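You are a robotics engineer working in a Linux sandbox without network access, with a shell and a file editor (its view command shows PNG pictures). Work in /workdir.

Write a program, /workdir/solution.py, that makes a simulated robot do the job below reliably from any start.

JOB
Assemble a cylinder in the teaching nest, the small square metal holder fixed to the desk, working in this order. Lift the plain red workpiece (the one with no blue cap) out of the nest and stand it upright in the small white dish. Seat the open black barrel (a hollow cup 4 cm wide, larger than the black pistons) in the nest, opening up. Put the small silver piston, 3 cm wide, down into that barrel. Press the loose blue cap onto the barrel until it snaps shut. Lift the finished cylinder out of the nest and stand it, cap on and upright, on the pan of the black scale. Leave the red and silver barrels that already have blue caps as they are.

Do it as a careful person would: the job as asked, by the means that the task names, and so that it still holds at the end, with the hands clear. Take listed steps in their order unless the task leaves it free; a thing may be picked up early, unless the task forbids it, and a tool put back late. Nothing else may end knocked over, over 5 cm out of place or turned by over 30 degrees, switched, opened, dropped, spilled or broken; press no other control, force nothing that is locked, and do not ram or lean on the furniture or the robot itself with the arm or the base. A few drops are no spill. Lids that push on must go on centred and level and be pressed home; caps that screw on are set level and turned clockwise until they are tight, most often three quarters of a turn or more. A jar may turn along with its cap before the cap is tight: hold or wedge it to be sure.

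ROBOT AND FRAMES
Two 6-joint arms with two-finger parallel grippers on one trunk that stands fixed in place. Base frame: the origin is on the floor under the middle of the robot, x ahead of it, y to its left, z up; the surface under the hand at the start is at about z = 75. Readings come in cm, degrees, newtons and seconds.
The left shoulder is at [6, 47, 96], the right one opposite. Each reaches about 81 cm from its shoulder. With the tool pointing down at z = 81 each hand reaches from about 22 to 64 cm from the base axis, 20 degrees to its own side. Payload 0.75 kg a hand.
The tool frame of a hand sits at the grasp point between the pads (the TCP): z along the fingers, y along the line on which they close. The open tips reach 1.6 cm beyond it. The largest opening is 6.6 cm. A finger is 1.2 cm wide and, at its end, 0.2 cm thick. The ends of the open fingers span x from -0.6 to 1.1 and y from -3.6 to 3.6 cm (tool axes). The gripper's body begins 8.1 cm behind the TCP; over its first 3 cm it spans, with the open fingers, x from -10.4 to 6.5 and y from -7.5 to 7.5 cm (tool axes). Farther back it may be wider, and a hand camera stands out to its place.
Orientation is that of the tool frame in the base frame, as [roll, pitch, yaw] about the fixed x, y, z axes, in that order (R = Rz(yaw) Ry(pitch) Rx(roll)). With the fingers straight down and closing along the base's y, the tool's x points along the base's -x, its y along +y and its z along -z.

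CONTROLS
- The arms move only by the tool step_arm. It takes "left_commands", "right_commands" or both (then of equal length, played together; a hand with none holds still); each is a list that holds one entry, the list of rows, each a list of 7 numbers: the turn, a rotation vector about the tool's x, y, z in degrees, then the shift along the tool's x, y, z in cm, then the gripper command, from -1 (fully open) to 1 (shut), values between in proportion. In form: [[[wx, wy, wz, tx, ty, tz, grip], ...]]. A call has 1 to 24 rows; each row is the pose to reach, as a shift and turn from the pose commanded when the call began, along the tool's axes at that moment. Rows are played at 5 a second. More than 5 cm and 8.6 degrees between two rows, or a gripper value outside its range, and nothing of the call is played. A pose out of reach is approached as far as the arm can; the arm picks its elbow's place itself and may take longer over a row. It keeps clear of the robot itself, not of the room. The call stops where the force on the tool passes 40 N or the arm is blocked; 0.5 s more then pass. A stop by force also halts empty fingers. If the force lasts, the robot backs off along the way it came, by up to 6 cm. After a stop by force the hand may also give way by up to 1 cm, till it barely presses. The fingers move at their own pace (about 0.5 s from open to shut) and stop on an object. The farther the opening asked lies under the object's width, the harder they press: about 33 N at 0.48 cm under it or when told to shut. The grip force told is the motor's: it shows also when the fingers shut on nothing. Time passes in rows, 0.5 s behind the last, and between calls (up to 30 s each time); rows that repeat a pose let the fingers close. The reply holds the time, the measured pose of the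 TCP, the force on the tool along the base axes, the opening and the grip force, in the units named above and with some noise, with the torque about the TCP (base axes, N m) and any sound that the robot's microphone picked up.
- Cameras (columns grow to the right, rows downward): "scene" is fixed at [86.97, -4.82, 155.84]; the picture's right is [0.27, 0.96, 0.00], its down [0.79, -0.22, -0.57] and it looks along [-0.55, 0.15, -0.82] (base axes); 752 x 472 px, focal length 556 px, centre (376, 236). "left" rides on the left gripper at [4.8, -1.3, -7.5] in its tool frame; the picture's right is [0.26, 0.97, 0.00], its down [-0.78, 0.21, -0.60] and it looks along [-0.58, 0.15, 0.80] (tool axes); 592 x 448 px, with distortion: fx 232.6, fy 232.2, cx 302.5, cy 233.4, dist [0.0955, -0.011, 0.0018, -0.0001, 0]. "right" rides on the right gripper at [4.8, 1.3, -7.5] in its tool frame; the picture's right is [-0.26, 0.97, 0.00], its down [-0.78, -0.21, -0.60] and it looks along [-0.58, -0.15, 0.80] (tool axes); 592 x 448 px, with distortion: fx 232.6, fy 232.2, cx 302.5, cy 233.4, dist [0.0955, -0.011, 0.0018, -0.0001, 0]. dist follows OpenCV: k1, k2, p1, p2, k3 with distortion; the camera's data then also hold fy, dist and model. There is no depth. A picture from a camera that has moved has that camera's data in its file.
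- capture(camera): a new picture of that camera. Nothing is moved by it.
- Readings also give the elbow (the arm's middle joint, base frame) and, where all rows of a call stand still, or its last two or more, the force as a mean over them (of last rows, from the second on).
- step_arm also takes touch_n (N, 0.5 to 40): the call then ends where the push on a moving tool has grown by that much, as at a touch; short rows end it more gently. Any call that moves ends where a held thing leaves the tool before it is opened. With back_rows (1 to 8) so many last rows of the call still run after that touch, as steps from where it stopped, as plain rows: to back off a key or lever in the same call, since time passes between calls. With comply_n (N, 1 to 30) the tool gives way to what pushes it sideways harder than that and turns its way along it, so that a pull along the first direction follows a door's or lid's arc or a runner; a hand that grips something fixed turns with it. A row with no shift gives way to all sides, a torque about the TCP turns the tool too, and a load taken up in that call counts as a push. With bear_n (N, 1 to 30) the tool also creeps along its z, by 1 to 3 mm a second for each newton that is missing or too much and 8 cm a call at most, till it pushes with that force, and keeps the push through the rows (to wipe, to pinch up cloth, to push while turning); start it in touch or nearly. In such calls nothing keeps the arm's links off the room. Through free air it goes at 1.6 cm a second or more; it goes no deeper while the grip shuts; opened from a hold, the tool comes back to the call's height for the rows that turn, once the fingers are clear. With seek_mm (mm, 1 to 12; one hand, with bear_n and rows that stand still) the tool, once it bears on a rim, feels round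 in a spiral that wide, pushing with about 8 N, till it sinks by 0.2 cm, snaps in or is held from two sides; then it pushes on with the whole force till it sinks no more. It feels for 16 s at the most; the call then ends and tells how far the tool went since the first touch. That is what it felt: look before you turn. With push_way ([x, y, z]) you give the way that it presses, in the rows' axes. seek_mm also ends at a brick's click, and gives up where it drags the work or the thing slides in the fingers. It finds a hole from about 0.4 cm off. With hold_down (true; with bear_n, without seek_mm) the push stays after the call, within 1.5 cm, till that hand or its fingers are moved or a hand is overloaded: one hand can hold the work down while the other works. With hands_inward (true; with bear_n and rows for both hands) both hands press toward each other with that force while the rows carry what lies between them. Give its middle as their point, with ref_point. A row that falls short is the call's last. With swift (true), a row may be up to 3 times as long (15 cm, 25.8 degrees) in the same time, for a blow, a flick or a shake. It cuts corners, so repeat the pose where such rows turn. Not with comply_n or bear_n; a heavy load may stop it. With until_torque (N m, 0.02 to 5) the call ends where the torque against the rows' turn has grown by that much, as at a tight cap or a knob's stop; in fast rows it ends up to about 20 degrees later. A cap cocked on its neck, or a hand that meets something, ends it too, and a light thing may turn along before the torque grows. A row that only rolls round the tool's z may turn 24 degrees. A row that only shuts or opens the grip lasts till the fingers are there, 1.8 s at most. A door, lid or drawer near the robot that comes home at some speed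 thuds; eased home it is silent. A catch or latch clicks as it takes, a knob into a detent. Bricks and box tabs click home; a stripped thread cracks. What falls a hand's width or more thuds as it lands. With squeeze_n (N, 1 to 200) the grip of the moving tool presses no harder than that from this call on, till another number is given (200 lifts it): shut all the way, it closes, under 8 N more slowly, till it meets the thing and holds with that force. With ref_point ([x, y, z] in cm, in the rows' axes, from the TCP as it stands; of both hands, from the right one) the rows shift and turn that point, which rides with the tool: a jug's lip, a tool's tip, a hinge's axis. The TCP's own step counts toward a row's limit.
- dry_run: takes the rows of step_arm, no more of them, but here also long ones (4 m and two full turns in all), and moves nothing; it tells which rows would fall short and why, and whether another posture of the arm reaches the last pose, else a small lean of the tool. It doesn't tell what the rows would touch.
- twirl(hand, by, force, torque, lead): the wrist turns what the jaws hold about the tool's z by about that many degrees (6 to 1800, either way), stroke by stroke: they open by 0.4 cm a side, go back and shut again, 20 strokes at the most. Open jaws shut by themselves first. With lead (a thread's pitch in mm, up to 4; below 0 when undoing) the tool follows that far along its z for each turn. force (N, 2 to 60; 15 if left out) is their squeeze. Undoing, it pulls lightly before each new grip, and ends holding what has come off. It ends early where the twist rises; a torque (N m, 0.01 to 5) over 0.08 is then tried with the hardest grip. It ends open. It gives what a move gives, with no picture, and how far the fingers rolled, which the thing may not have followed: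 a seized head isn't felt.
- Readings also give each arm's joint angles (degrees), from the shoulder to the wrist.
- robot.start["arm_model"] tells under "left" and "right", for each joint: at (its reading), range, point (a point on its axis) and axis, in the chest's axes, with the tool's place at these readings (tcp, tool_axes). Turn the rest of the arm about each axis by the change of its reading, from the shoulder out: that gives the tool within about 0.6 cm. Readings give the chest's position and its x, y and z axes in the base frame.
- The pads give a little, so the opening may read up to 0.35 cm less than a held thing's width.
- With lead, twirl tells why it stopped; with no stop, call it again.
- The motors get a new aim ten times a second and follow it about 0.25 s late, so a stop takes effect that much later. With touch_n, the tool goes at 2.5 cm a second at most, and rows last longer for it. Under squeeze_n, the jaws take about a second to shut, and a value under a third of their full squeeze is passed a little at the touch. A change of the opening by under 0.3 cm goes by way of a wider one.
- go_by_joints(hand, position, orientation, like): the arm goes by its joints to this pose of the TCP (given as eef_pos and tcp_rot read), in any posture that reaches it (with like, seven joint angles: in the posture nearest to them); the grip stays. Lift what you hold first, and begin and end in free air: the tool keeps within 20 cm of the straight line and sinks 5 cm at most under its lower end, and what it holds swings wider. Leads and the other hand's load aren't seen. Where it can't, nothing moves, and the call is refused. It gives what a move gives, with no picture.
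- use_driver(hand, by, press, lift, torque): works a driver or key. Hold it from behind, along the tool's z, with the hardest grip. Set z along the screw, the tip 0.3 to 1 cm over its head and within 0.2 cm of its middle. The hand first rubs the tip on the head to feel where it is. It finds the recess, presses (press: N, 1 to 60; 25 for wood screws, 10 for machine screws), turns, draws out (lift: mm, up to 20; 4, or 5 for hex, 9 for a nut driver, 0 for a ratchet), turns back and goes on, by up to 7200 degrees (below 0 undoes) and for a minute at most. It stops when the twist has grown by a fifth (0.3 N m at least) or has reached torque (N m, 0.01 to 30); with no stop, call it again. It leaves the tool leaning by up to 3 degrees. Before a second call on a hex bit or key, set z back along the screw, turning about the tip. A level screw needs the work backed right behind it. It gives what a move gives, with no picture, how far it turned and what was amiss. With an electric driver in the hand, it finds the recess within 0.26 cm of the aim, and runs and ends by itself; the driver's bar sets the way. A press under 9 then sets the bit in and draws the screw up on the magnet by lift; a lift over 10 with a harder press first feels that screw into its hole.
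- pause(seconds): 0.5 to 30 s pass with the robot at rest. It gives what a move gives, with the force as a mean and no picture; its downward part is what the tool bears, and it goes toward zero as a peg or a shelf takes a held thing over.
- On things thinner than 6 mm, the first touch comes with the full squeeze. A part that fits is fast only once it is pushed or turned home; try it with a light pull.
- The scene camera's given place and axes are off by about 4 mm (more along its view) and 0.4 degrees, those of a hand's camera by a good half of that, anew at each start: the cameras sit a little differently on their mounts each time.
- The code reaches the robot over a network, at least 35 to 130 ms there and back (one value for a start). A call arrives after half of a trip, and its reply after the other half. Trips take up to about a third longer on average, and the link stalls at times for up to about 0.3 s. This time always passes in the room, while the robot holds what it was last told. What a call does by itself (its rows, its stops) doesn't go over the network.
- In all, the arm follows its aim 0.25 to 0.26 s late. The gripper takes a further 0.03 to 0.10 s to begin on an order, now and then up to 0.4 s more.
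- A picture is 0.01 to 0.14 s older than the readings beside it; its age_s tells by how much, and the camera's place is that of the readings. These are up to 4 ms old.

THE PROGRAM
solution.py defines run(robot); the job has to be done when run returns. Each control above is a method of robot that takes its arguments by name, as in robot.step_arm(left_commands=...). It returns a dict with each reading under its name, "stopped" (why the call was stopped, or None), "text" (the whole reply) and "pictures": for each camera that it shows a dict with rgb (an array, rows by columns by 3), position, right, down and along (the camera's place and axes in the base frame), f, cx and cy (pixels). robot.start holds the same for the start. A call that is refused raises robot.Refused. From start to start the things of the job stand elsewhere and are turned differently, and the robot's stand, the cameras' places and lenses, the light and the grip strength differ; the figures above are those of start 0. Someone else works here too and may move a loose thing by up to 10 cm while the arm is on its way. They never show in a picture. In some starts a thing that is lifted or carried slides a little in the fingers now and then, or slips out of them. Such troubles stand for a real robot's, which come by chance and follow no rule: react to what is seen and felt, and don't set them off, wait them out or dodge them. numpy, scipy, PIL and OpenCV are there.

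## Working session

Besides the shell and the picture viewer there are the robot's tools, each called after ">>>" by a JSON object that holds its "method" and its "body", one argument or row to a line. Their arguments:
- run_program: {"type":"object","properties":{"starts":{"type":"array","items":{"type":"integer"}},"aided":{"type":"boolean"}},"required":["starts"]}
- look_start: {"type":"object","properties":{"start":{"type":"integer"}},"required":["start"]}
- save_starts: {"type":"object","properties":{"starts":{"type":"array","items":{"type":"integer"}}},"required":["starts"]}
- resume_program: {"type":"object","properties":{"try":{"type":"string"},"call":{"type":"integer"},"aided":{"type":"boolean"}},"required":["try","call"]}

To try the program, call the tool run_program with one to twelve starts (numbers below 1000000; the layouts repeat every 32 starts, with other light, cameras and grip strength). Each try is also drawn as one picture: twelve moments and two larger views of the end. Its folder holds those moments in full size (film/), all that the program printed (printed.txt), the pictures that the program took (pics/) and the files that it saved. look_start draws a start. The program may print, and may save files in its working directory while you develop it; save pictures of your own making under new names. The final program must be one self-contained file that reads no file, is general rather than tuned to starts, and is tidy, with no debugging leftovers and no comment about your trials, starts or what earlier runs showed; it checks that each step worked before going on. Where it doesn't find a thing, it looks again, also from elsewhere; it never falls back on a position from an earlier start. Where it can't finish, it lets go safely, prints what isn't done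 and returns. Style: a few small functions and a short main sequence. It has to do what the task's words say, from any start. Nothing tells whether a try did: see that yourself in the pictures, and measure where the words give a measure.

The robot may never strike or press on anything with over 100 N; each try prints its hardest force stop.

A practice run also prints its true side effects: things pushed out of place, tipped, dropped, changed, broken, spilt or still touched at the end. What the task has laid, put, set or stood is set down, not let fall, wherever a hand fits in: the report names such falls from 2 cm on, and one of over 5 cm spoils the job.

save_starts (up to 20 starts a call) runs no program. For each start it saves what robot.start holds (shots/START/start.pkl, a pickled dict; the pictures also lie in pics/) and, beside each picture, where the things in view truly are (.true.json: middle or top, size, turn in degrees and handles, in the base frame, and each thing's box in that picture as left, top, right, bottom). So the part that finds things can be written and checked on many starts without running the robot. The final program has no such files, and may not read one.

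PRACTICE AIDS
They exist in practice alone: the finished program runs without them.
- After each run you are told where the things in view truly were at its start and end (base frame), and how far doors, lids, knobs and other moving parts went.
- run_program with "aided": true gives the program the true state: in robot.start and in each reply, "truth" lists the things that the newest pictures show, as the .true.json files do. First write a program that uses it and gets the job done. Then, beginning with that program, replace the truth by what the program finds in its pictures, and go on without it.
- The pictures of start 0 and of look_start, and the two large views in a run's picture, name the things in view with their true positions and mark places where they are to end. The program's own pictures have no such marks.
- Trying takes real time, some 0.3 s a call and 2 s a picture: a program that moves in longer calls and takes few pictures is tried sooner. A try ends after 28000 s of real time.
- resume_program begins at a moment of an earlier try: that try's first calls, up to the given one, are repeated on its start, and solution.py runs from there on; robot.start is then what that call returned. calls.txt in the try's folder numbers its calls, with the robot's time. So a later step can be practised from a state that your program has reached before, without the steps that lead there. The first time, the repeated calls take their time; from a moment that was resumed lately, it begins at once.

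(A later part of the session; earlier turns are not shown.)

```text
Setback: the red workpiece is not at [28.8 12.2 77.1]
Setback: the red workpiece is not at [27.9 11.  75.4]
Setback: the red workpiece is not at [28.7 12.3 77.2]
Setback: the red workpiece is not in its place
Setback: the red workpiece is not at [28.7 12.3 77.3]
Setback: the red workpiece is not at [27.9 11.  75.4]
Setback: the red workpiece is not at [28.7 12.3 77.2]
Setback: the red workpiece is not at [27.9 11.  75.4]
Setback: the red workpiece is not at [28.8 12.2 77. ]
Setback: the red workpiece is not at [27.9 11.  75.4]
Setback: the red workpiece is not at [28.7 12.3 77.3]
Setback: the red workpiece is not in its place
Not done: stand the red workpiece in the dish; seat the barrel in the nest; put the piston into the barrel; press the cap onto the barrel; stand the cylinder on the scale

start 3: the program ran to its end; ended at 2057 s after 703 calls; force stops 0; side effects: none; picture: runs/027_start3/film.png
truly, at the start (base frame, cm): red workpiece middle [48.5, -6.5, 80.0], turned -90.0 degrees; white weighing dish top [28.7, 1.5, 75.2], turned 133.0 degrees; black cylinder barrel middle [57.0, -25.1, 76.2], turned -18.0 degrees; teaching nest on the desk top [48.5, -6.5, 78.8], turned -90.0 degrees; silver piston middle [59.7, -8.5, 76.4], turned -90.0 degrees; black cylinder barrel top [57.0, -25.1, 75.3], turned -18.0 degrees; parts scale pan top [58.8, 13.0, 76.8], turned -90.0 degrees; white weighing dish middle [28.7, 1.5, 75.6], turned 133.0 degrees; parts scale tare button middle [48.4, 7.5, 76.9], slid to -0.0 (shut 0.0, open 0.2); marker pen middle [54.0, 0.0, 75.9], turned -2.0 degrees; parts scale middle [57.0, 13.0, 75.9], turned -90.0 degrees; blue barrel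 cap middle [50.0, -16.0, 77.8], turned -90.0 degrees; blue barrel cap middle [50.0, -24.0, 77.8], turned -90.0 degrees; silver cylinder barrel middle [50.0, -16.0, 76.2], turned -90.0 degrees; red cylinder barrel middle [50.0, -24.0, 76.2], turned -90.0 degrees; yellow piston tray middle [62.0, -11.0, 75.8], turned -90.0 degrees
truly, at the end (base frame, cm): red workpiece middle [28.8, 1.0, 76.6], turned -121.0 degrees; white weighing dish top [28.8, 1.3, 75.2], turned 133.0 degrees; black cylinder barrel middle [48.2, -6.1, 80.0], turned 2.0 degrees; teaching nest on the desk top [48.5, -6.5, 78.8], turned -90.0 degrees; silver piston middle [53.2, -8.0, 76.0], turned -131.0 degrees; black cylinder barrel top [48.2, -6.1, 79.1], turned 2.0 degrees; parts scale pan top [58.8, 13.0, 76.8], turned -90.0 degrees; blue barrel cap middle [32.9, -26.6, 77.0], turned -94.0 degrees; blue barrel cap middle [50.0, -24.0, 77.8], turned -90.0 degrees; red cylinder barrel middle [50.0, -24.0, 76.2], turned -90.0 degrees; blue barrel cap middle [49.9, -16.0, 77.8], turned -89.0 degrees; grey workpiece pallet middle [54.5, -40.0, 75.6], turned -90.0 degrees; silver cylinder barrel middle [49.9, -16.0, 76.2], turned -89.0 degrees; parts scale tare button middle [48.4, 7.5, 76.9], slid to -0.0 (shut 0.0, open 0.2); parts scale middle [57.0, 13.0, 75.9], turned -90.0 degrees; white weighing dish middle [28.8, 1.3, 75.6], turned 133.0 degrees
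truly, parts that move: parts scale tare button slides from 0 (shut) to 2 (open) mm: -0 at the start, -0 to -0 on the way, -0 at the end; feed key slides from 0 (shut) to 2 (open) mm: -0 at the start, -0 to -0 on the way, -0 at the end
Setback: the red workpiece is not in the fingers
Setback: the red workpiece is not at [29.   2.4 75.4]
Setback: the right arm was stopped: stopped in row 8 (right hand): the held thing left the tool; the commanded pose is now the measured one
Setback: the red workpiece is not at [29.   2.4 75.4]
Setback: the red workpiece is not at [41.2 -3.  75. ]
Setback: the red workpiece is not at [29.   2.4 75.4]
Setback: the black barrel is not in the fingers
Setback: the black barrel is not at [48.3 -5.9 78.8]
Setback: the silver piston is not in the fingers
Setback: the piston is not in the barrel
Setback: the silver piston is not in the fingers
Setback: the loose blue cap is not in the fingers
Setback: the finished cylinder is not at [48.2 -5.9 78.8]
Setback: the loose blue cap had toppled
Setback: the finished cylinder is not at [48.2 -5.9 78.8]
Setback: the loose blue cap had toppled
Setback: the finished cylinder is not at [48.2 -5.9 78.8]
Setback: the loose blue cap is not in the fingers
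Setback: the finished cylinder is not at [48.2 -5.9 78.8]
Setback: the loose blue cap is not in the fingers
Setback: the finished cylinder is not at [48.2 -5.9 78.8]
Setback: the loose blue cap is not in the fingers
Setback: the finished cylinder is not at [48.2 -5.9 78.8]
Setback: the loose blue cap is not in the fingers
Setback: the finished cylinder is not at [48.2 -5.9 78.8]
Setback: the loose blue cap is not in the fingers
Setback: the finished cylinder is not at [48.2 -5.9 78.8]
Setback: the loose blue cap is not in the fingers
Setback: the finished cylinder is not at [48.2 -5.9 78.8]
Setback: the loose blue cap is not in the fingers
Setback: the finished cylinder is not at [48.2 -5.9 78.8]
Not done: press the cap onto the barrel; stand the cylinder on the scale

start 4: the program ran to its end; ended at 1749 s after 470 calls; force stops 0; side effects: none; picture: runs/027_start4/film.png
truly, at the start (base frame, cm): red workpiece middle [48.5, 3.5, 80.0], turned -90.0 degrees; white weighing dish top [39.0, 24.8, 75.2], turned 142.0 degrees; black cylinder barrel middle [57.9, -11.5, 76.2], turned -6.0 degrees; teaching nest on the desk top [48.5, 3.5, 78.8], turned -90.0 degrees; silver piston middle [59.7, 1.5, 76.4], turned -90.0 degrees; black cylinder barrel top [57.9, -11.5, 75.3], turned -6.0 degrees; parts scale pan top [58.8, 23.0, 76.8], turned -90.0 degrees; white weighing dish middle [39.0, 24.8, 75.6], turned 142.0 degrees; parts scale tare button middle [48.4, 17.5, 76.9], slid to -0.0 (shut 0.0, open 0.2); blue barrel cap middle [50.0, -6.0, 77.8], turned -90.0 degrees; blue barrel cap middle [50.0, -14.0, 77.8], turned -90.0 degrees; marker pen middle [54.0, 10.0, 75.9], turned -2.0 degrees; silver cylinder barrel middle [50.0,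 -6.0, 76.2], turned -90.0 degrees; red cylinder barrel middle [50.0, -14.0, 76.2], turned -90.0 degrees; parts scale middle [57.0, 23.0, 75.9], turned -90.0 degrees
truly, at the end (base frame, cm): red workpiece middle [39.2, 24.6, 76.6], turned -127.0 degrees; white weighing dish top [39.1, 24.8, 75.2], turned 142.0 degrees; black cylinder barrel middle [33.8, -15.8, 76.2], turned 164.0 degrees; teaching nest on the desk top [48.5, 3.5, 78.8], turned -90.0 degrees; silver piston middle [59.7, 1.5, 76.4], turned -90.0 degrees; black cylinder barrel top [33.8, -15.8, 75.3], turned 164.0 degrees; parts scale pan top [58.8, 23.0, 76.8], turned -90.0 degrees; white weighing dish middle [39.1, 24.8, 75.6], turned 142.0 degrees; grey workpiece pallet middle [54.5, -30.0, 75.6], turned -90.0 degrees; parts scale tare button middle [48.4, 17.5, 76.9], slid to -0.0 (shut 0.0, open 0.2); cross screwdriver middle [48.5, -54.0, 76.5], turned -87.0 degrees; blue barrel cap middle [50.0, -14.0, 77.8], turned -90.0 degrees; parts scale middle [57.0, 23.0, 75.9], turned -90.0 degrees; red cylinder barrel middle [50.0, -14.0, 76.2], turned -90.0 degrees; blue barrel cap middle [50.0, -6.0, 77.8], turned -90.0 degrees; marker pen middle [54.0, 10.0, 75.9], turned -2.0 degrees
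truly, parts that move: parts scale tare button slides from 0 (shut) to 2 (open) mm: -0 at the start, -0 to -0 on the way, -0 at the end; feed key slides from 0 (shut) to 2 (open) mm: -0 at the start, -0 to -0 on the way, -0 at the end
Setback: the red workpiece is not in the fingers
Setback: the red workpiece is not at [40.5 24.4 75.4]
Setback: the black barrel is not in the fingers
Setback: the black barrel is not at [49.   3.  78.8]
Setback: the black barrel is not at [52.  30.1 77.2]
Setback: the black barrel is not at [49.   3.  78.8]
Setback: the black barrel is not at [50.8 20.1 75.8]
Setback: the black barrel is not at [49.   3.  78.8]
Setback: the black barrel is not in the fingers
Setback: the black barrel is not at [49.   3.  78.8]
Setback: the black barrel is not at [47.3 27.9 77.3]
Setback: the black barrel is not at [49.   3.  78.8]
Setback: the black barrel is not at [47.4 27.8 77.1]
Setback: the black barrel is not at [49.   3.  78.8]
Setback: the black barrel is not at [56.1 -6.4 75.8]
Setback: the black barrel is not at [49.   3.  78.8]
Setback: the black barrel is not at [47.4 27.8 77. ]
Setback: the black barrel is not at [49.   3.  78.8]
Setback: the black barrel is not at [51.2 30.3 76. ]
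Setback: the black barrel is not at [49.   3.  78.8]
Setback: the black barrel had toppled
Setback: the black barrel is not at [49.   3.  78.8]
Not done: seat the barrel in the nest; put the piston into the barrel; press the cap onto the barrel; stand the cylinder on the scale

start 5: the program ran to its end; ended at 2074 s after 746 calls; force stops 0; side effects: marker was pushed out of place; picture: runs/027_start5/film.png
truly, at the start (base frame, cm): red workpiece middle [48.5, -1.5, 80.0], turned -90.0 degrees; white weighing dish top [32.9, 2.2, 75.2], turned -94.0 degrees; black cylinder barrel middle [56.8, -17.6, 76.2], turned -97.0 degrees; teaching nest on the desk top [48.5, -1.5, 78.8], turned -90.0 degrees; silver piston middle [59.7, -3.5, 76.4], turned -90.0 degrees; black cylinder barrel top [56.8, -17.6, 75.3], turned -97.0 degrees; parts scale pan top [58.8, 18.0, 76.8], turned -90.0 degrees; blue barrel cap middle [50.0, -19.0, 77.8], turned -90.0 degrees; red cylinder barrel middle [50.0, -19.0, 76.2], turned -90.0 degrees; blue barrel cap middle [50.0, -11.0, 77.8], turned -90.0 degrees; white weighing dish middle [32.9, 2.2, 75.6], turned -94.0 degrees; parts scale tare button middle [48.4, 12.5, 76.9], slid to -0.0 (shut 0.0, open 0.2); grey workpiece pallet middle [54.5, -35.0, 75.6], turned -90.0 degrees; silver cylinder barrel middle [50.0, -11.0, 76.2], turned -90.0 degrees; marker pen middle [54.0, 5.0, 75.9], turned -2.0 degrees; parts scale middle [57.0, 18.0, 75.9], turned -90.0 degrees
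truly, at the end (base frame, cm): red workpiece middle [33.2, 2.9, 76.6], turned -60.0 degrees; white weighing dish top [33.1, 2.5, 75.2], turned -94.0 degrees; black cylinder barrel middle [55.0, 7.7, 77.1], turned -107.0 degrees; teaching nest on the desk top [48.5, -1.5, 78.8], turned -90.0 degrees; black cylinder barrel top [55.0, 8.2, 76.4], turned -107.0 degrees; parts scale pan top [58.8, 18.0, 76.8], turned -90.0 degrees; blue barrel cap middle [50.0, -19.0, 77.8], turned -90.0 degrees; grey workpiece pallet middle [54.5, -35.0, 75.6], turned -90.0 degrees; red cylinder barrel middle [50.0, -19.0, 76.2], turned -90.0 degrees; parts scale tare button middle [48.4, 12.5, 76.9], slid to -0.0 (shut 0.0, open 0.2); blue barrel cap middle [50.0, -11.0, 77.8], turned -90.0 degrees; parts scale middle [57.0, 18.0, 75.9], turned -90.0 degrees; cross screwdriver middle [48.5, -59.0, 76.5], turned -87.0 degrees; silver cylinder barrel middle [50.0, -11.0, 76.2], turned -90.0 degrees; white weighing dish middle [33.1, 2.5, 75.6], turned -94.0 degrees; blue barrel cap middle [55.0, 6.9, 78.4], turned -98.0 degrees
truly, parts that move: parts scale tare button slides from 0 (shut) to 2 (open) mm: -0 at the start, -0 to -0 on the way, -0 at the end; feed key slides from 0 (shut) to 2 (open) mm: -0 at the start, -0 to -0 on the way, -0 at the end; test key slides from 0 (shut) to 2 (open) mm: -0 at the start, -0 to -0 on the way, -0 at the end; swing key slides from 0 (shut) to 2 (open) mm: -0 at the start, -0 to -0 on the way, -0 at the end
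Setback: the red workpiece is not in the fingers
Setback: the red workpiece is not at [33.7  1.9 75.4]
Setback: the black barrel is not in the fingers
Setback: the black barrel is not at [48.4 -1.5 78.8]
Setback: the silver piston is not in the fingers
Setback: the piston is not in the barrel
Setback: the silver piston had toppled
Setback: the piston is not in the barrel
Setback: the black barrel is not at [48.3 -1.1 78.8]
Setback: the piston is not in the barrel
Setback: the black barrel is not at [48.3 -1.1 78.8]
Setback: the piston is not in the barrel
Setback: the loose blue cap is not in the fingers
Setback: the finished cylinder is not at [48.3 -1.1 78.8]
Setback: the loose blue cap had toppled
Setback: the finished cylinder is not at [48.3 -1.1 78.8]
Setback: the finished cylinder is not in the fingers
Setback: the finished cylinder is not at [57.6 17.  77. ]
Setback: the finished cylinder is out of reach
Setback: the finished cylinder is not at [57.6 17.  77. ]
Setback: the finished cylinder is out of reach
Setback: the finished cylinder is not at [57.6 17.  77. ]
Setback: the finished cylinder is out of reach
Setback: the finished cylinder is not at [57.6 17.  77. ]
Setback: the finished cylinder is out of reach
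Setback: the finished cylinder is not at [57.6 17.  77. ]
Setback: the finished cylinder is out of reach
Setback: the finished cylinder is not at [57.6 17.  77. ]
Setback: the finished cylinder is out of reach
Setback: the finished cylinder is not at [57.6 17.  77. ]
Setback: the finished cylinder is out of reach
Setback: the finished cylinder is not at [57.6 17.  77. ]
Setback: the finished cylinder is out of reach
Setback: the finished cylinder is not at [57.6 17.  77. ]
Setback: the finished cylinder is out of reach
Setback: the finished cylinder is not at [57.6 17.  77. ]
Not done: stand the cylinder on the scale

start 6: the program ran to its end; ended at 1692 s after 560 calls; force stops 0; side effects: none; picture: runs/027_start6/film.png
truly, at the start (base frame, cm): red workpiece middle [53.1, -6.2, 80.0], turned 115.0 degrees; white weighing dish top [45.3, -6.7, 75.2], turned -111.0 degrees; black cylinder barrel middle [63.8, -23.0, 76.2], turned -134.0 degrees; teaching nest on the desk top [53.5, -6.5, 78.8], turned -90.0 degrees; silver piston middle [64.7, -8.5, 76.4], turned -90.0 degrees; black cylinder barrel top [63.8, -23.0, 75.3], turned -134.0 degrees; parts scale pan top [63.8, 13.0, 76.8], turned -90.0 degrees; white weighing dish middle [45.3, -6.7, 75.6], turned -111.0 degrees; parts scale tare button middle [53.4, 7.5, 76.9], slid to -0.0 (shut 0.0, open 0.2); blue barrel cap middle [55.0, -16.0, 77.8], turned -90.0 degrees; blue barrel cap middle [55.0, -24.0, 77.8], turned -90.0 degrees; silver cylinder barrel middle [55.0, -16.0, 76.2], turned -90.0 degrees; red cylinder barrel middle [55.0, -24.0, 76.2], turned -90.0 degrees; marker pen middle [59.0, 0.0, 75.9], turned -2.0 degrees; parts scale middle [62.0, 13.0, 75.9], turned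 -90.0 degrees
truly, at the end (base frame, cm): red workpiece middle [46.3, -6.6, 76.6], turned 31.0 degrees; white weighing dish top [45.9, -6.8, 75.2], turned -112.0 degrees; black cylinder barrel middle [53.1, -6.6, 80.0], turned -129.0 degrees; teaching nest on the desk top [53.5, -6.5, 78.8], turned -90.0 degrees; silver piston middle [59.4, -5.0, 76.0], turned -86.0 degrees; black cylinder barrel top [53.1, -6.6, 79.1], turned -129.0 degrees; parts scale pan top [63.8, 13.0, 76.8], turned -90.0 degrees; blue barrel cap middle [55.0, -24.0, 77.8], turned -90.0 degrees; red cylinder barrel middle [55.0, -24.0, 76.2], turned -90.0 degrees; blue barrel cap middle [55.0, -16.0, 77.8], turned -90.0 degrees; grey workpiece pallet middle [59.5, -40.0, 75.6], turned -90.0 degrees; silver cylinder barrel middle [55.0, -16.0, 76.2], turned -90.0 degrees; white weighing dish middle [45.9, -6.8, 75.6], turned -112.0 degrees; parts scale tare button middle [53.4, 7.5, 76.9], slid to -0.0 (shut 0.0, open 0.2); parts scale middle [62.0, 13.0, 75.9], turned -90.0 degrees; cross screwdriver middle [53.5, -64.0, 76.5], turned -87.0 degrees
truly, parts that move: parts scale tare button slides from 0 (shut) to 2 (open) mm: -0 at the start, -0 to -0 on the way, -0 at the end; feed key slides from 0 (shut) to 2 (open) mm: -0 at the start, -0 to -0 on the way, -0 at the end; swing key slides from 0 (shut) to 2 (open) mm: -0 at the start, -0 to -0 on the way, -0 at the end
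Setback: the red workpiece is not in the fingers
Setback: the red workpiece is not at [45.7 -7.1 75.4]
Setback: the red workpiece had toppled
Setback: the red workpiece is not at [45.7 -7.1 75.4]
Setback: the red workpiece had toppled
Setback: the red workpiece is not at [45.7 -7.1 75.4]
Setback: the black barrel is not in the fingers
Setback: the black barrel is not at [52.8 -7.  78.8]
Setback: the silver piston is not in the fingers
Setback: the piston is not in the barrel
Setback: the silver piston is not in the fingers
Setback: the piston is not in the barrel
Setback: the silver piston is not in the fingers
Setback: the piston is not in the barrel
Setback: the silver piston is not in the fingers
Setback: the piston is not in the barrel
Setback: the silver piston is not in the fingers
Setback: the piston is not in the barrel
Setback: the silver piston is not at [59.7 -5.5 75.2]
Setback: the piston is not in the barrel
Setback: the silver piston is out of reach
Setback: the silver piston is out of reach
Setback: the silver piston lies out of reach
Setback: the piston is not in the barrel
Setback: the silver piston is out of reach
Setback: the silver piston is out of reach
Setback: the silver piston is out of reach
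Setback: the silver piston is out of reach
Setback: the silver piston is out of reach
Setback: the silver piston is out of reach
Setback: the silver piston is out of reach
Setback: the silver piston is out of reach
Setback: the silver piston is out of reach
Setback: the silver piston is not at [ 52.7 -30.7  75.2]
Setback: the piston is not in the barrel
Setback: the silver piston is out of reach
Setback: the silver piston is out of reach
Setback: the silver piston is out of reach
Setback: the silver piston is out of reach
Setback: the silver piston is out of reach
Setback: the silver piston is out of reach
Setback: the silver piston is out of reach
Setback: the silver piston is out of reach
Setback: the silver piston lies out of reach
Setback: the piston is not in the barrel
Setback: the silver piston is out of reach
Setback: the piston is not in the barrel
Not done: put the piston into the barrel; press the cap onto the barrel; stand the cylinder on the scale

start 7: the program ran to its end; ended at 1140 s after 350 calls; force stops 6, the hardest at 40 N; side effects: none; picture: runs/027_start7/film.png
truly, at the start (base frame, cm): red workpiece middle [47.9, -1.9, 80.0], turned 158.0 degrees; white weighing dish top [31.3, 8.0, 75.2], turned -75.0 degrees; black cylinder barrel middle [56.6, -17.7, 76.2], turned 66.0 degrees; teaching nest on the desk top [48.5, -1.5, 78.8], turned -90.0 degrees; silver piston middle [59.7, -3.5, 76.4], turned -90.0 degrees; black cylinder barrel top [56.6, -17.7, 75.3], turned 66.0 degrees; parts scale pan top [58.8, 18.0, 76.8], turned -90.0 degrees; white weighing dish middle [31.3, 8.0, 75.6], turned -75.0 degrees; blue barrel cap middle [50.0, -19.0, 77.8], turned -90.0 degrees; blue barrel cap middle [50.0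, -11.0, 77.8], turned -90.0 degrees; red cylinder barrel middle [50.0, -19.0, 76.2], turned -90.0 degrees; parts scale tare button middle [48.4, 12.5, 76.9], slid to -0.0 (shut 0.0, open 0.2); silver cylinder barrel middle [50.0, -11.0, 76.2], turned -90.0 degrees; marker pen middle [54.0, 5.0, 75.9], turned -2.0 degrees; parts scale middle [57.0, 18.0, 75.9], turned -90.0 degrees; grey workpiece pallet middle [54.5, -35.0, 75.6], turned -90.0 degrees
truly, at the end (base frame, cm): red workpiece middle [31.4, 7.8, 76.6], turned 158.0 degrees; white weighing dish top [31.3, 8.0, 75.2], turned -75.0 degrees; black cylinder barrel middle [48.6, -2.0, 80.0], turned 65.0 degrees; teaching nest on the desk top [48.5, -1.5, 78.8], turned -90.0 degrees; silver piston middle [52.4, -1.3, 76.2], turned -72.0 degrees; black cylinder barrel top [48.6, -2.0, 79.1], turned 65.0 degrees; parts scale pan top [58.8, 18.0, 76.8], turned -90.0 degrees; blue barrel cap middle [50.0, -19.0, 77.8], turned -90.0 degrees; grey workpiece pallet middle [54.5, -35.0, 75.6], turned -90.0 degrees; red cylinder barrel middle [50.0, -19.0, 76.2], turned -90.0 degrees; parts scale tare button middle [48.4, 12.5, 76.9], slid to -0.0 (shut 0.0, open 0.2); white weighing dish middle [31.3, 8.0, 75.6], turned -75.0 degrees; cross screwdriver middle [48.5, -59.0, 76.5], turned -87.0 degrees; parts scale middle [57.0, 18.0, 75.9], turned -90.0 degrees; blue barrel cap middle [51.4, -10.2, 77.8], turned -94.0 degrees; silver cylinder barrel middle [51.4, -10.2, 76.2], turned -94.0 degrees
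truly, parts that move: parts scale tare button slides from 0 (shut) to 2 (open) mm: -0 at the start, -0 to -0 on the way, -0 at the end; feed key slides from 0 (shut) to 2 (open) mm: -0 at the start, -0 to -0 on the way, -0 at the end
Setback: the red workpiece is not in the fingers
Setback: the red workpiece is not at [31.5  8.5 75.4]
Setback: the black barrel is not in the fingers
Setback: the black barrel is not at [47.7 -1.8 78.8]
Setback: the silver piston is not in the fingers
Setback: the piston is not in the barrel
Setback: the left arm was stopped: stopped in row 7 (left hand): the force on the tool passed its limit at 40 N (the readings are from after the stop); the commanded pose is now the measured one
Setback: the piston is not in the barrel
Setback: the left arm was stopped: stopped in row 7 (left hand): the force on the tool passed its limit at 40 N (the readings are from after the stop); the commanded pose is now the measured one
Setback: the piston is not in the barrel
Setback: the silver piston is not at [55.6 -1.3 76.8]
Setback: the piston is not in the barrel
Setback: the left arm was stopped: stopped in row 7 (left hand): the force on the tool passed its limit at 40 N (the readings are from after the stop); the commanded pose is now the measured one
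Setback: the piston is not in the barrel
Setback: the silver piston is not at [55.3 -2.3 77.4]
Setback: the piston is not in the barrel
Setback: the left arm was stopped: stopped in row 7 (left hand): the force on the tool passed its limit at 40 N (the readings are from after the stop); the commanded pose is now the measured one
Setback: the piston is not in the barrel
Setback: the left arm was stopped: stopped in row 7 (left hand): the force on the tool passed its limit at 40 N (the readings are from after the stop); the commanded pose is now the measured one
Setback: the piston is not in the barrel
Setback: the right arm was stopped: stopped in row 21 (right hand): the force on the tool passed its limit at 40 N (the readings are from after the stop); the commanded pose is now the measured one
Setback: the piston is not in the barrel
Setback: the silver piston is not at [49.1  2.1 79.5]
Setback: the piston is not in the barrel
Not done: put the piston into the barrel; press the cap onto the barrel; stand the cylinder on the scale

start 8: the program ran to its end; ended at 823 s after 292 calls; force stops 0; side effects: black cylinder barrel was let fall 4 cm into its place; picture: runs/027_start8/film.png
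truly, at the start (base frame, cm): red workpiece middle [48.5, -6.5, 80.0], turned -90.0 degrees; white weighing dish top [40.0, 7.6, 75.2], turned 102.0 degrees; black cylinder barrel middle [58.8, -23.0, 76.2], turned 23.0 degrees; teaching nest on the desk top [48.5, -6.5, 78.8], turned -90.0 degrees; silver piston middle [59.7, -8.5, 76.4], turned -90.0 degrees; black cylinder barrel top [58.8, -23.0, 75.3], turned 23.0 degrees; parts scale pan top [58.8, 13.0, 76.8], turned -90.0 degrees; white weighing dish middle [40.0, 7.6, 75.6], turned 102.0 degrees; parts scale tare button middle [48.4, 7.5, 76.9], slid to -0.0 (shut 0.0, open 0.2); blue barrel cap middle [50.0, -24.0, 77.8], turned -90.0 degrees; red cylinder barrel middle [50.0, -24.0, 76.2], turned -90.0 degrees; blue barrel cap middle [50.0, -16.0, 77.8], turned -90.0 degrees; silver cylinder barrel middle [50.0, -16.0, 76.2], turned -90.0 degrees; marker pen middle [54.0, 0.0, 75.9], turned -2.0 degrees; parts scale middle [57.0, 13.0, 75.9], turned -90.0 degrees; grey workpiece pallet middle [54.5, -40.0, 75.6], turned -90.0 degrees
truly, at the end (base frame, cm): red workpiece middle [40.2, 8.1, 76.6], turned 16.0 degrees; white weighing dish top [39.8, 8.1, 75.2], turned 103.0 degrees; black cylinder barrel middle [54.4, -8.6, 76.2], turned 30.0 degrees; teaching nest on the desk top [48.5, -6.5, 78.8], turned -90.0 degrees; silver piston middle [59.7, -8.5, 76.4], turned -90.0 degrees; black cylinder barrel top [54.4, -8.6, 75.3], turned 30.0 degrees; parts scale pan top [58.8, 13.0, 76.8], turned -90.0 degrees; blue barrel cap middle [50.0, -24.0, 77.8], turned -90.0 degrees; red cylinder barrel middle [50.0, -24.0, 76.2], turned -90.0 degrees; grey workpiece pallet middle [54.5, -40.0, 75.6],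 turned -90.0 degrees; blue barrel cap middle [50.0, -16.0, 77.8], turned -90.0 degrees; silver cylinder barrel middle [50.0, -16.0, 76.2], turned -90.0 degrees; white weighing dish middle [39.8, 8.1, 75.6], turned 103.0 degrees; parts scale tare button middle [48.4, 7.5, 76.9], slid to -0.0 (shut 0.0, open 0.2); parts scale middle [57.0, 13.0, 75.9], turned -90.0 degrees; cross screwdriver middle [48.5, -64.0, 76.5], turned -87.0 degrees
truly, parts that move: parts scale tare button slides from 0 (shut) to 2 (open) mm: -0 at the start, -0 to -0 on the way, -0 at the end; feed key slides from 0 (shut) to 2 (open) mm: -0 at the start, -0 to -0 on the way, -0 at the end
Setback: the red workpiece is not in the fingers
Setback: the red workpiece is not at [39.8  8.  75.4]
Setback: the red workpiece had toppled
Setback: the red workpiece is not at [39.8  8.  75.4]
Setback: the black barrel is not in the fingers
Setback: the black barrel is not at [47.8 -6.4 78.8]
Setback: the black barrel is not at [54.1 -7.8 75.2]
Setback: the black barrel is not at [47.8 -6.4 78.8]
Setback: the black barrel is not at [54.2 -7.8 76.5]
Setback: the black barrel is not at [47.8 -6.4 78.8]
Setback: the black barrel is not at [54.1 -7.8 76.5]
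Setback: the black barrel is not at [47.8 -6.4 78.8]
Setback: the black barrel is not at [54.2 -7.8 76.4]
Setback: the black barrel is not at [47.8 -6.4 78.8]
Setback: the black barrel is not at [54.2 -7.8 76.5]
Setback: the black barrel is not at [47.8 -6.4 78.8]
Setback: the black barrel is not at [54.1 -7.8 76.5]
Setback: the black barrel is not at [47.8 -6.4 78.8]
Setback: the black barrel is not at [54.2 -7.8 76.5]
Setback: the black barrel is not at [47.8 -6.4 78.8]
Setback: the black barrel is not at [54.1 -7.8 76.5]
Setback: the black barrel is not at [47.8 -6.4 78.8]
Setback: the black barrel is not at [54.1 -7.8 76.5]
Setback: the black barrel is not at [47.8 -6.4 78.8]
Not done: seat the barrel in the nest; put the piston into the barrel; press the cap onto the barrel; stand the cylinder on the scale

start 9: the program ran to its end; ended at 563 s after 281 calls; force stops 2, the hardest at 62 N; side effects: black barrel tipped; picture: runs/027_start9/film.png
truly, at the start (base frame, cm): red workpiece middle [43.5, -1.5, 80.0], turned -90.0 degrees; white weighing dish top [29.6, 6.7, 75.2], turned -127.0 degrees; black cylinder barrel middle [66.5, -19.5, 76.2], turned 108.0 degrees; teaching nest on the desk top [43.5, -1.5, 78.8], turned -90.0 degrees; silver piston middle [54.7, -3.5, 76.4], turned -90.0 degrees; black cylinder barrel top [66.5, -19.5, 75.3], turned 108.0 degrees; parts scale pan top [53.8, 18.0, 76.8], turned -90.0 degrees; parts scale tare button middle [43.4, 12.5, 76.9], slid to -0.0 (shut 0.0, open 0.2); white weighing dish middle [29.6, 6.7, 75.6], turned -127.0 degrees; blue barrel cap middle [45.0, -19.0, 77.8], turned -90.0 degrees; marker pen middle [49.0, 5.0, 75.9], turned -2.0 degrees; blue barrel cap middle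 [45.0, -11.0, 77.8], turned -90.0 degrees; red cylinder barrel middle [45.0, -19.0, 76.2], turned -90.0 degrees; parts scale middle [52.0, 18.0, 75.9], turned -90.0 degrees; silver cylinder barrel middle [45.0, -11.0, 76.2], turned -90.0 degrees; yellow piston tray middle [57.0, -6.0, 75.8], turned -90.0 degrees
truly, at the end (base frame, cm): red workpiece middle [29.7, 6.5, 76.6], turned -116.0 degrees; white weighing dish top [29.5, 6.8, 75.2], turned -128.0 degrees; black cylinder barrel middle [31.8, 0.3, 76.2], turned 8.0 degrees; teaching nest on the desk top [43.5, -1.5, 78.8], turned -90.0 degrees; silver piston middle [43.9, -0.4, 80.3], turned -150.0 degrees; black cylinder barrel top [31.8, 0.3, 77.2], turned 8.0 degrees; parts scale pan top [53.8, 18.0, 76.8], turned -90.0 degrees; marker pen middle [49.0, 5.0, 75.9], turned -2.0 degrees; parts scale tare button middle [43.4, 12.5, 76.9], slid to -0.0 (shut 0.0, open 0.2); blue barrel cap middle [45.0, -11.0, 77.8], turned -90.0 degrees; silver cylinder barrel middle [45.0, -11.0, 76.2], turned -90.0 degrees; yellow piston tray middle [57.3, -6.0, 75.8], turned -91.0 degrees; black piston middle [59.6, -3.5, 76.4], turned -91.0 degrees; white weighing dish middle [29.5, 6.8, 75.6], turned -128.0 degrees; parts scale middle [52.0, 18.0, 75.9], turned -90.0 degrees; black piston middle [59.8, -8.5, 76.4], turned -91.0 degrees
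truly, parts that move: parts scale tare button slides from 0 (shut) to 2 (open) mm: -0 at the start, -0 to -0 on the way, -0 at the end; feed key slides from 0 (shut) to 2 (open) mm: -0 at the start, -0 to -0 on the way, -0 at the end; swing key slides from 0 (shut) to 2 (open) mm: -0 at the start, -0 to -0 on the way, -0 at the end
Setback: the red workpiece is not in the fingers
Setback: the red workpiece is not at [30.8  6.3 75.4]
Setback: the black barrel is not in the fingers
Setback: the black barrel is not at [43.7 -2.  78.8]
Setback: the silver piston is not in the fingers
Setback: the piston is not in the barrel
Setback: the left arm was stopped: stopped in row 2 (left hand): the force on the tool passed its limit at 62 N (the readings are from after the stop); the commanded pose is now the measured one
Setback: the piston is not in the barrel
Setback: the left arm was stopped: stopped in row 2 (left hand): the force on the tool passed its limit at 59 N (the readings are from after the stop); the commanded pose is now the measured one
Setback: the piston is not in the barrel
Setback: the right arm does not reach [45.6  2.2 83. ]
Setback: the right arm does not reach [45.6  2.2 83.5]
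Setback: the right arm does not reach [45.6  2.2 83.5]
Setback: the right arm does not reach [45.6  2.2 83.5]
Setback: the right arm does not reach [45.6  2.2 83.5]
Setback: the right arm does not reach [45.6  2.2 83.5]
Setback: the right arm does not reach [45.6  2.2 83.5]
Setback: the right arm does not reach [45.6  2.2 83.5]
Setback: the right arm does not reach [45.6  2.2 83.5]
Setback: the right arm does not reach [45.6  2.2 83.5]
Setback: the right arm does not reach [45.6  2.2 83.5]
Setback: the right arm does not reach [45.6  2.2 83.5]
Setback: the right arm does not reach [45.6  2.2 83.5]
Setback: the right arm does not reach [45.6  2.2 83.5]
Not done: put the piston into the barrel; press the cap onto the barrel; stand the cylinder on the scale
Setback: the right arm does not reach [45.6  2.2 83.5]

start 10: the program ran to its end; ended at 1123 s after 489 calls; force stops 1, the hardest at 40 N; side effects: black barrel tipped; piston3 tipped; piston4 was pushed out of place; piston3 was pushed out of place; marker was pushed out of place; picture: runs/027_start10/film.png
truly, at the start (base frame, cm): red workpiece middle [48.5, -6.5, 80.0], turned -90.0 degrees; white weighing dish top [34.9, 16.6, 75.2], turned 35.0 degrees; black cylinder barrel middle [58.5, -20.9, 76.2], turned -67.0 degrees; teaching nest on the desk top [48.5, -6.5, 78.8], turned -90.0 degrees; silver piston middle [59.7, -8.5, 76.4], turned -90.0 degrees; black cylinder barrel top [58.5, -20.9, 75.3], turned -67.0 degrees; parts scale pan top [58.8, 13.0, 76.8], turned -90.0 degrees; white weighing dish middle [34.9, 16.6, 75.6], turned 35.0 degrees; blue barrel cap middle [50.0, -24.0, 77.8], turned -90.0 degrees; blue barrel cap middle [50.0, -16.0, 77.8], turned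 -90.0 degrees; red cylinder barrel middle [50.0, -24.0, 76.2], turned -90.0 degrees; silver cylinder barrel middle [50.0, -16.0, 76.2], turned -90.0 degrees; parts scale tare button middle [48.4, 7.5, 76.9], slid to -0.0 (shut 0.0, open 0.2); parts scale middle [57.0, 13.0, 75.9], turned -90.0 degrees; marker pen middle [54.0, 0.0, 75.9], turned -2.0 degrees; grey workpiece pallet middle [54.5, -40.0, 75.6], turned -90.0 degrees
truly, at the end (base frame, cm): red workpiece middle [34.1, 17.7, 76.6], turned -87.0 degrees; white weighing dish top [34.0, 17.8, 75.2], turned 40.0 degrees; black cylinder barrel middle [32.0, -6.9, 77.1], turned 32.0 degrees; teaching nest on the desk top [48.5, -6.5, 78.8], turned -90.0 degrees; silver piston middle [55.1, -2.7, 76.0], turned -103.0 degrees; black cylinder barrel top [32.0, -6.9, 78.0], turned 32.0 degrees; parts scale pan top [58.8, 13.0, 76.8], turned -90.0 degrees; blue barrel cap middle [50.0, -24.0, 77.8], turned -90.0 degrees; white weighing dish middle [34.0, 17.8, 75.6], turned 40.0 degrees; red cylinder barrel middle [50.0, -24.0, 76.2], turned -90.0 degrees; blue barrel cap middle [49.7, -16.5, 77.8], turned -90.0 degrees; grey workpiece pallet middle [54.5, -40.0, 75.6], turned -90.0 degrees; silver cylinder barrel middle [49.7, -16.5, 76.2], turned -90.0 degrees; blue barrel cap middle [32.0, -6.9, 75.5], turned 33.0 degrees; parts scale tare button middle [48.4, 7.5, 76.9], slid to -0.0 (shut 0.0, open 0.2); parts scale middle [57.0, 13.0, 75.9], turned -90.0 degrees
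truly, parts that move: parts scale tare button slides from 0 (shut) to 2 (open) mm: -0 at the start, -0 to -0 on the way, -0 at the end; feed key slides from 0 (shut) to 2 (open) mm: -0 at the start, -0 to -0 on the way, -0 at the end; swing key slides from 0 (shut) to 2 (open) mm: -0 at the start, -0 to -0 on the way, -0 at the end; test key slides from 0 (shut) to 2 (open) mm: -0 at the start, -0 to -0 on the way, -0 at the end
Setback: the red workpiece is not in the fingers
Setback: the red workpiece is not in its place
Setback: the black barrel is not in the fingers
Setback: the black barrel is not at [47.8 -7.5 78.8]
Setback: the right arm was stopped: stopped in row 8 (right hand): the held thing left the tool; the commanded pose is now the measured one
Setback: the black barrel is not at [47.8 -7.5 78.8]
Setback: the silver piston is not in the fingers
Setback: the loose blue cap is not in the fingers
Setback: the finished cylinder is not at [48.4 -6.8 78.8]
Setback: the loose blue cap had toppled
Setback: the finished cylinder is not at [48.4 -6.8 78.8]
Setback: the right arm was stopped: stopped in row 5 (right hand): the force on the tool passed its limit at 40 N (the readings are from after the stop); the commanded pose is now the measured one
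Setback: the finished cylinder is not at [48.4 -7.  78.6]
Setback: the loose blue cap is not in the fingers
Setback: the finished cylinder is not at [48.4 -7.  78.6]
Setback: the finished cylinder is not at [48.8 -6.2 78.6]
Setback: the loose blue cap is not at [ 48.5 -20.   75.2]
Setback: the finished cylinder is not at [48.8 -6.2 78.6]
Setback: the loose blue cap is not at [ 48.8 -27.8  75.2]
Setback: the finished cylinder is not at [48.8 -6.2 78.6]
Setback: the loose blue cap is not at [ 50.2 -24.   77.3]
Setback: the finished cylinder is not at [48.8 -6.2 78.6]
Setback: the loose blue cap lies out of reach
Setback: the finished cylinder is not at [48.8 -6.2 78.6]
Setback: the loose blue cap lies out of reach
Setback: the finished cylinder is not at [48.8 -6.2 78.6]
Not done: press the cap onto the barrel; stand the cylinder on the scale

start 11: the program ran to its end; ended at 3450 s after 709 calls; force stops 0; side effects: none; picture: runs/027_start11/film.png
truly, at the start (base frame, cm): red workpiece middle [48.5, -1.5, 80.0], turned -90.0 degrees; white weighing dish top [38.8, 13.4, 75.2], turned 175.0 degrees; black cylinder barrel middle [55.6, -17.6, 76.2], turned -5.0 degrees; teaching nest on the desk top [48.5, -1.5, 78.8], turned -90.0 degrees; silver piston middle [59.7, -3.5, 76.4], turned -90.0 degrees; black cylinder barrel top [55.6, -17.6, 75.3], turned -5.0 degrees; parts scale pan top [58.8, 18.0, 76.8], turned -90.0 degrees; white weighing dish middle [38.8, 13.4, 75.6], turned 175.0 degrees; parts scale tare button middle [48.4, 12.5, 76.9], slid to -0.0 (shut 0.0, open 0.2); marker pen middle [54.0, 5.0, 75.9], turned -2.0 degrees; parts scale middle [57.0, 18.0, 75.9], turned -90.0 degrees; blue barrel cap middle [50.0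, -11.0, 77.8], turned -90.0 degrees; silver cylinder barrel middle [50.0, -11.0, 76.2], turned -90.0 degrees; blue barrel cap middle [50.0, -19.0, 77.8], turned -90.0 degrees; red cylinder barrel middle [50.0, -19.0, 76.2], turned -90.0 degrees; yellow piston tray middle [62.0, -6.0, 75.8], turned -90.0 degrees
truly, at the end (base frame, cm): red workpiece middle [39.1, 13.0, 76.6], turned -87.0 degrees; white weighing dish top [38.9, 13.3, 75.2], turned 175.0 degrees; black cylinder barrel middle [48.4, -1.4, 80.0], turned 28.0 degrees; teaching nest on the desk top [48.5, -1.5, 78.8], turned -90.0 degrees; silver piston middle [56.5, 0.4, 75.9], turned -21.0 degrees; black cylinder barrel top [48.4, -1.4, 79.1], turned 28.0 degrees; parts scale pan top [58.8, 18.0, 76.8], turned -90.0 degrees; blue barrel cap middle [50.0, -19.0, 77.8], turned -90.0 degrees; grey workpiece pallet middle [54.5, -35.0, 75.6], turned -90.0 degrees; red cylinder barrel middle [50.0, -19.0, 76.2], turned -90.0 degrees; white weighing dish middle [38.9, 13.3, 75.6], turned 175.0 degrees; parts scale tare button middle [48.4, 12.5, 76.9], slid to -0.0 (shut 0.0, open 0.2); blue barrel cap middle [50.0, -11.0, 77.8], turned -90.0 degrees; parts scale middle [57.0, 18.0, 75.9], turned -90.0 degrees; silver cylinder barrel middle [50.0, -11.0, 76.2], turned -90.0 degrees; cross screwdriver middle [48.5, -59.0, 76.5], turned -87.0 degrees
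truly, parts that move: parts scale tare button slides from 0 (shut) to 2 (open) mm: -0 at the start, -0 to -0 on the way, -0 at the end; feed key slides from 0 (shut) to 2 (open) mm: -0 at the start, -0 to -0 on the way, -0 at the end; swing key slides from 0 (shut) to 2 (open) mm: -0 at the start, -0 to -0 on the way, -0 at the end; test key slides from 0 (shut) to 2 (open) mm: -0 at the start, -0 to -0 on the way, -0 at the end; laptop escape key slides from 0 (shut) to 1 (open) mm: -0 at the start, -0 to -0 on the way, -0 at the end; laptop space key slides from 0 (shut) to 1 (open) mm: -0 at the start, -0 to -0 on the way, -0 at the end
silver piston is out of reach
Setback: the silver piston lies out of reach
Setback: the piston is not in the barrel
Setback: the silver piston is out of reach
Setback: the silver piston is out of reach
Setback: the silver piston is out of reach
Setback: the silver piston is out of reach
Setback: the silver piston is out of reach
Setback: the silver piston lies out of reach
Setback: the piston is not in the barrel
Setback: the silver piston is out of reach
Setback: the silver piston is out of reach
Setback: the silver piston is out of reach
Setback: the silver piston is out of reach
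Setback: the silver piston is out of reach
Setback: the silver piston lies out of reach
Setback: the piston is not in the barrel
Setback: the silver piston is out of reach
Setback: the silver piston is out of reach
Setback: the silver piston is out of reach
Setback: the silver piston is out of reach
Setback: the silver piston is out of reach
Setback: the silver piston is out of reach
Setback: the silver piston lies out of reach
Setback: the piston is not in the barrel
Setback: the silver piston is out of reach
Setback: the silver piston is out of reach
Setback: the silver piston is out of reach
Setback: the silver piston is out of reach
Setback: the silver piston is out of reach
Setback: the silver piston lies out of reach
Setback: the piston is not in the barrel
Setback: the silver piston is out of reach
Setback: the silver piston is out of reach
Setback: the silver piston is out of reach
Setback: the silver piston is out of reach
Setback: the silver piston is out of reach
Setback: the silver piston is out of reach
Setback: the silver piston is out of reach
Setback: the silver piston is out of reach
Setback: the silver piston is out of reach
Setback: the silver piston is not to be seen
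Setback: the piston is not in the barrel
Setback: the silver piston is out of reach
Setback: the silver piston is out of reach
Setback: the silver piston is out of reach
Setback: the silver piston lies out of reach
Setback: the piston is not in the barrel
Setback: the silver piston is out of reach
Setback: the silver piston is out of reach
Setback: the silver piston is out of reach
Setback: the silver piston is out of reach
Setback: the silver piston is out of reach
Setback: the silver piston is out of reach
Setback: the silver piston lies out of reach
Setback: the piston is not in the barrel
Not done: put the piston into the barrel; press the cap onto the barrel; stand the cylinder on the scale
```

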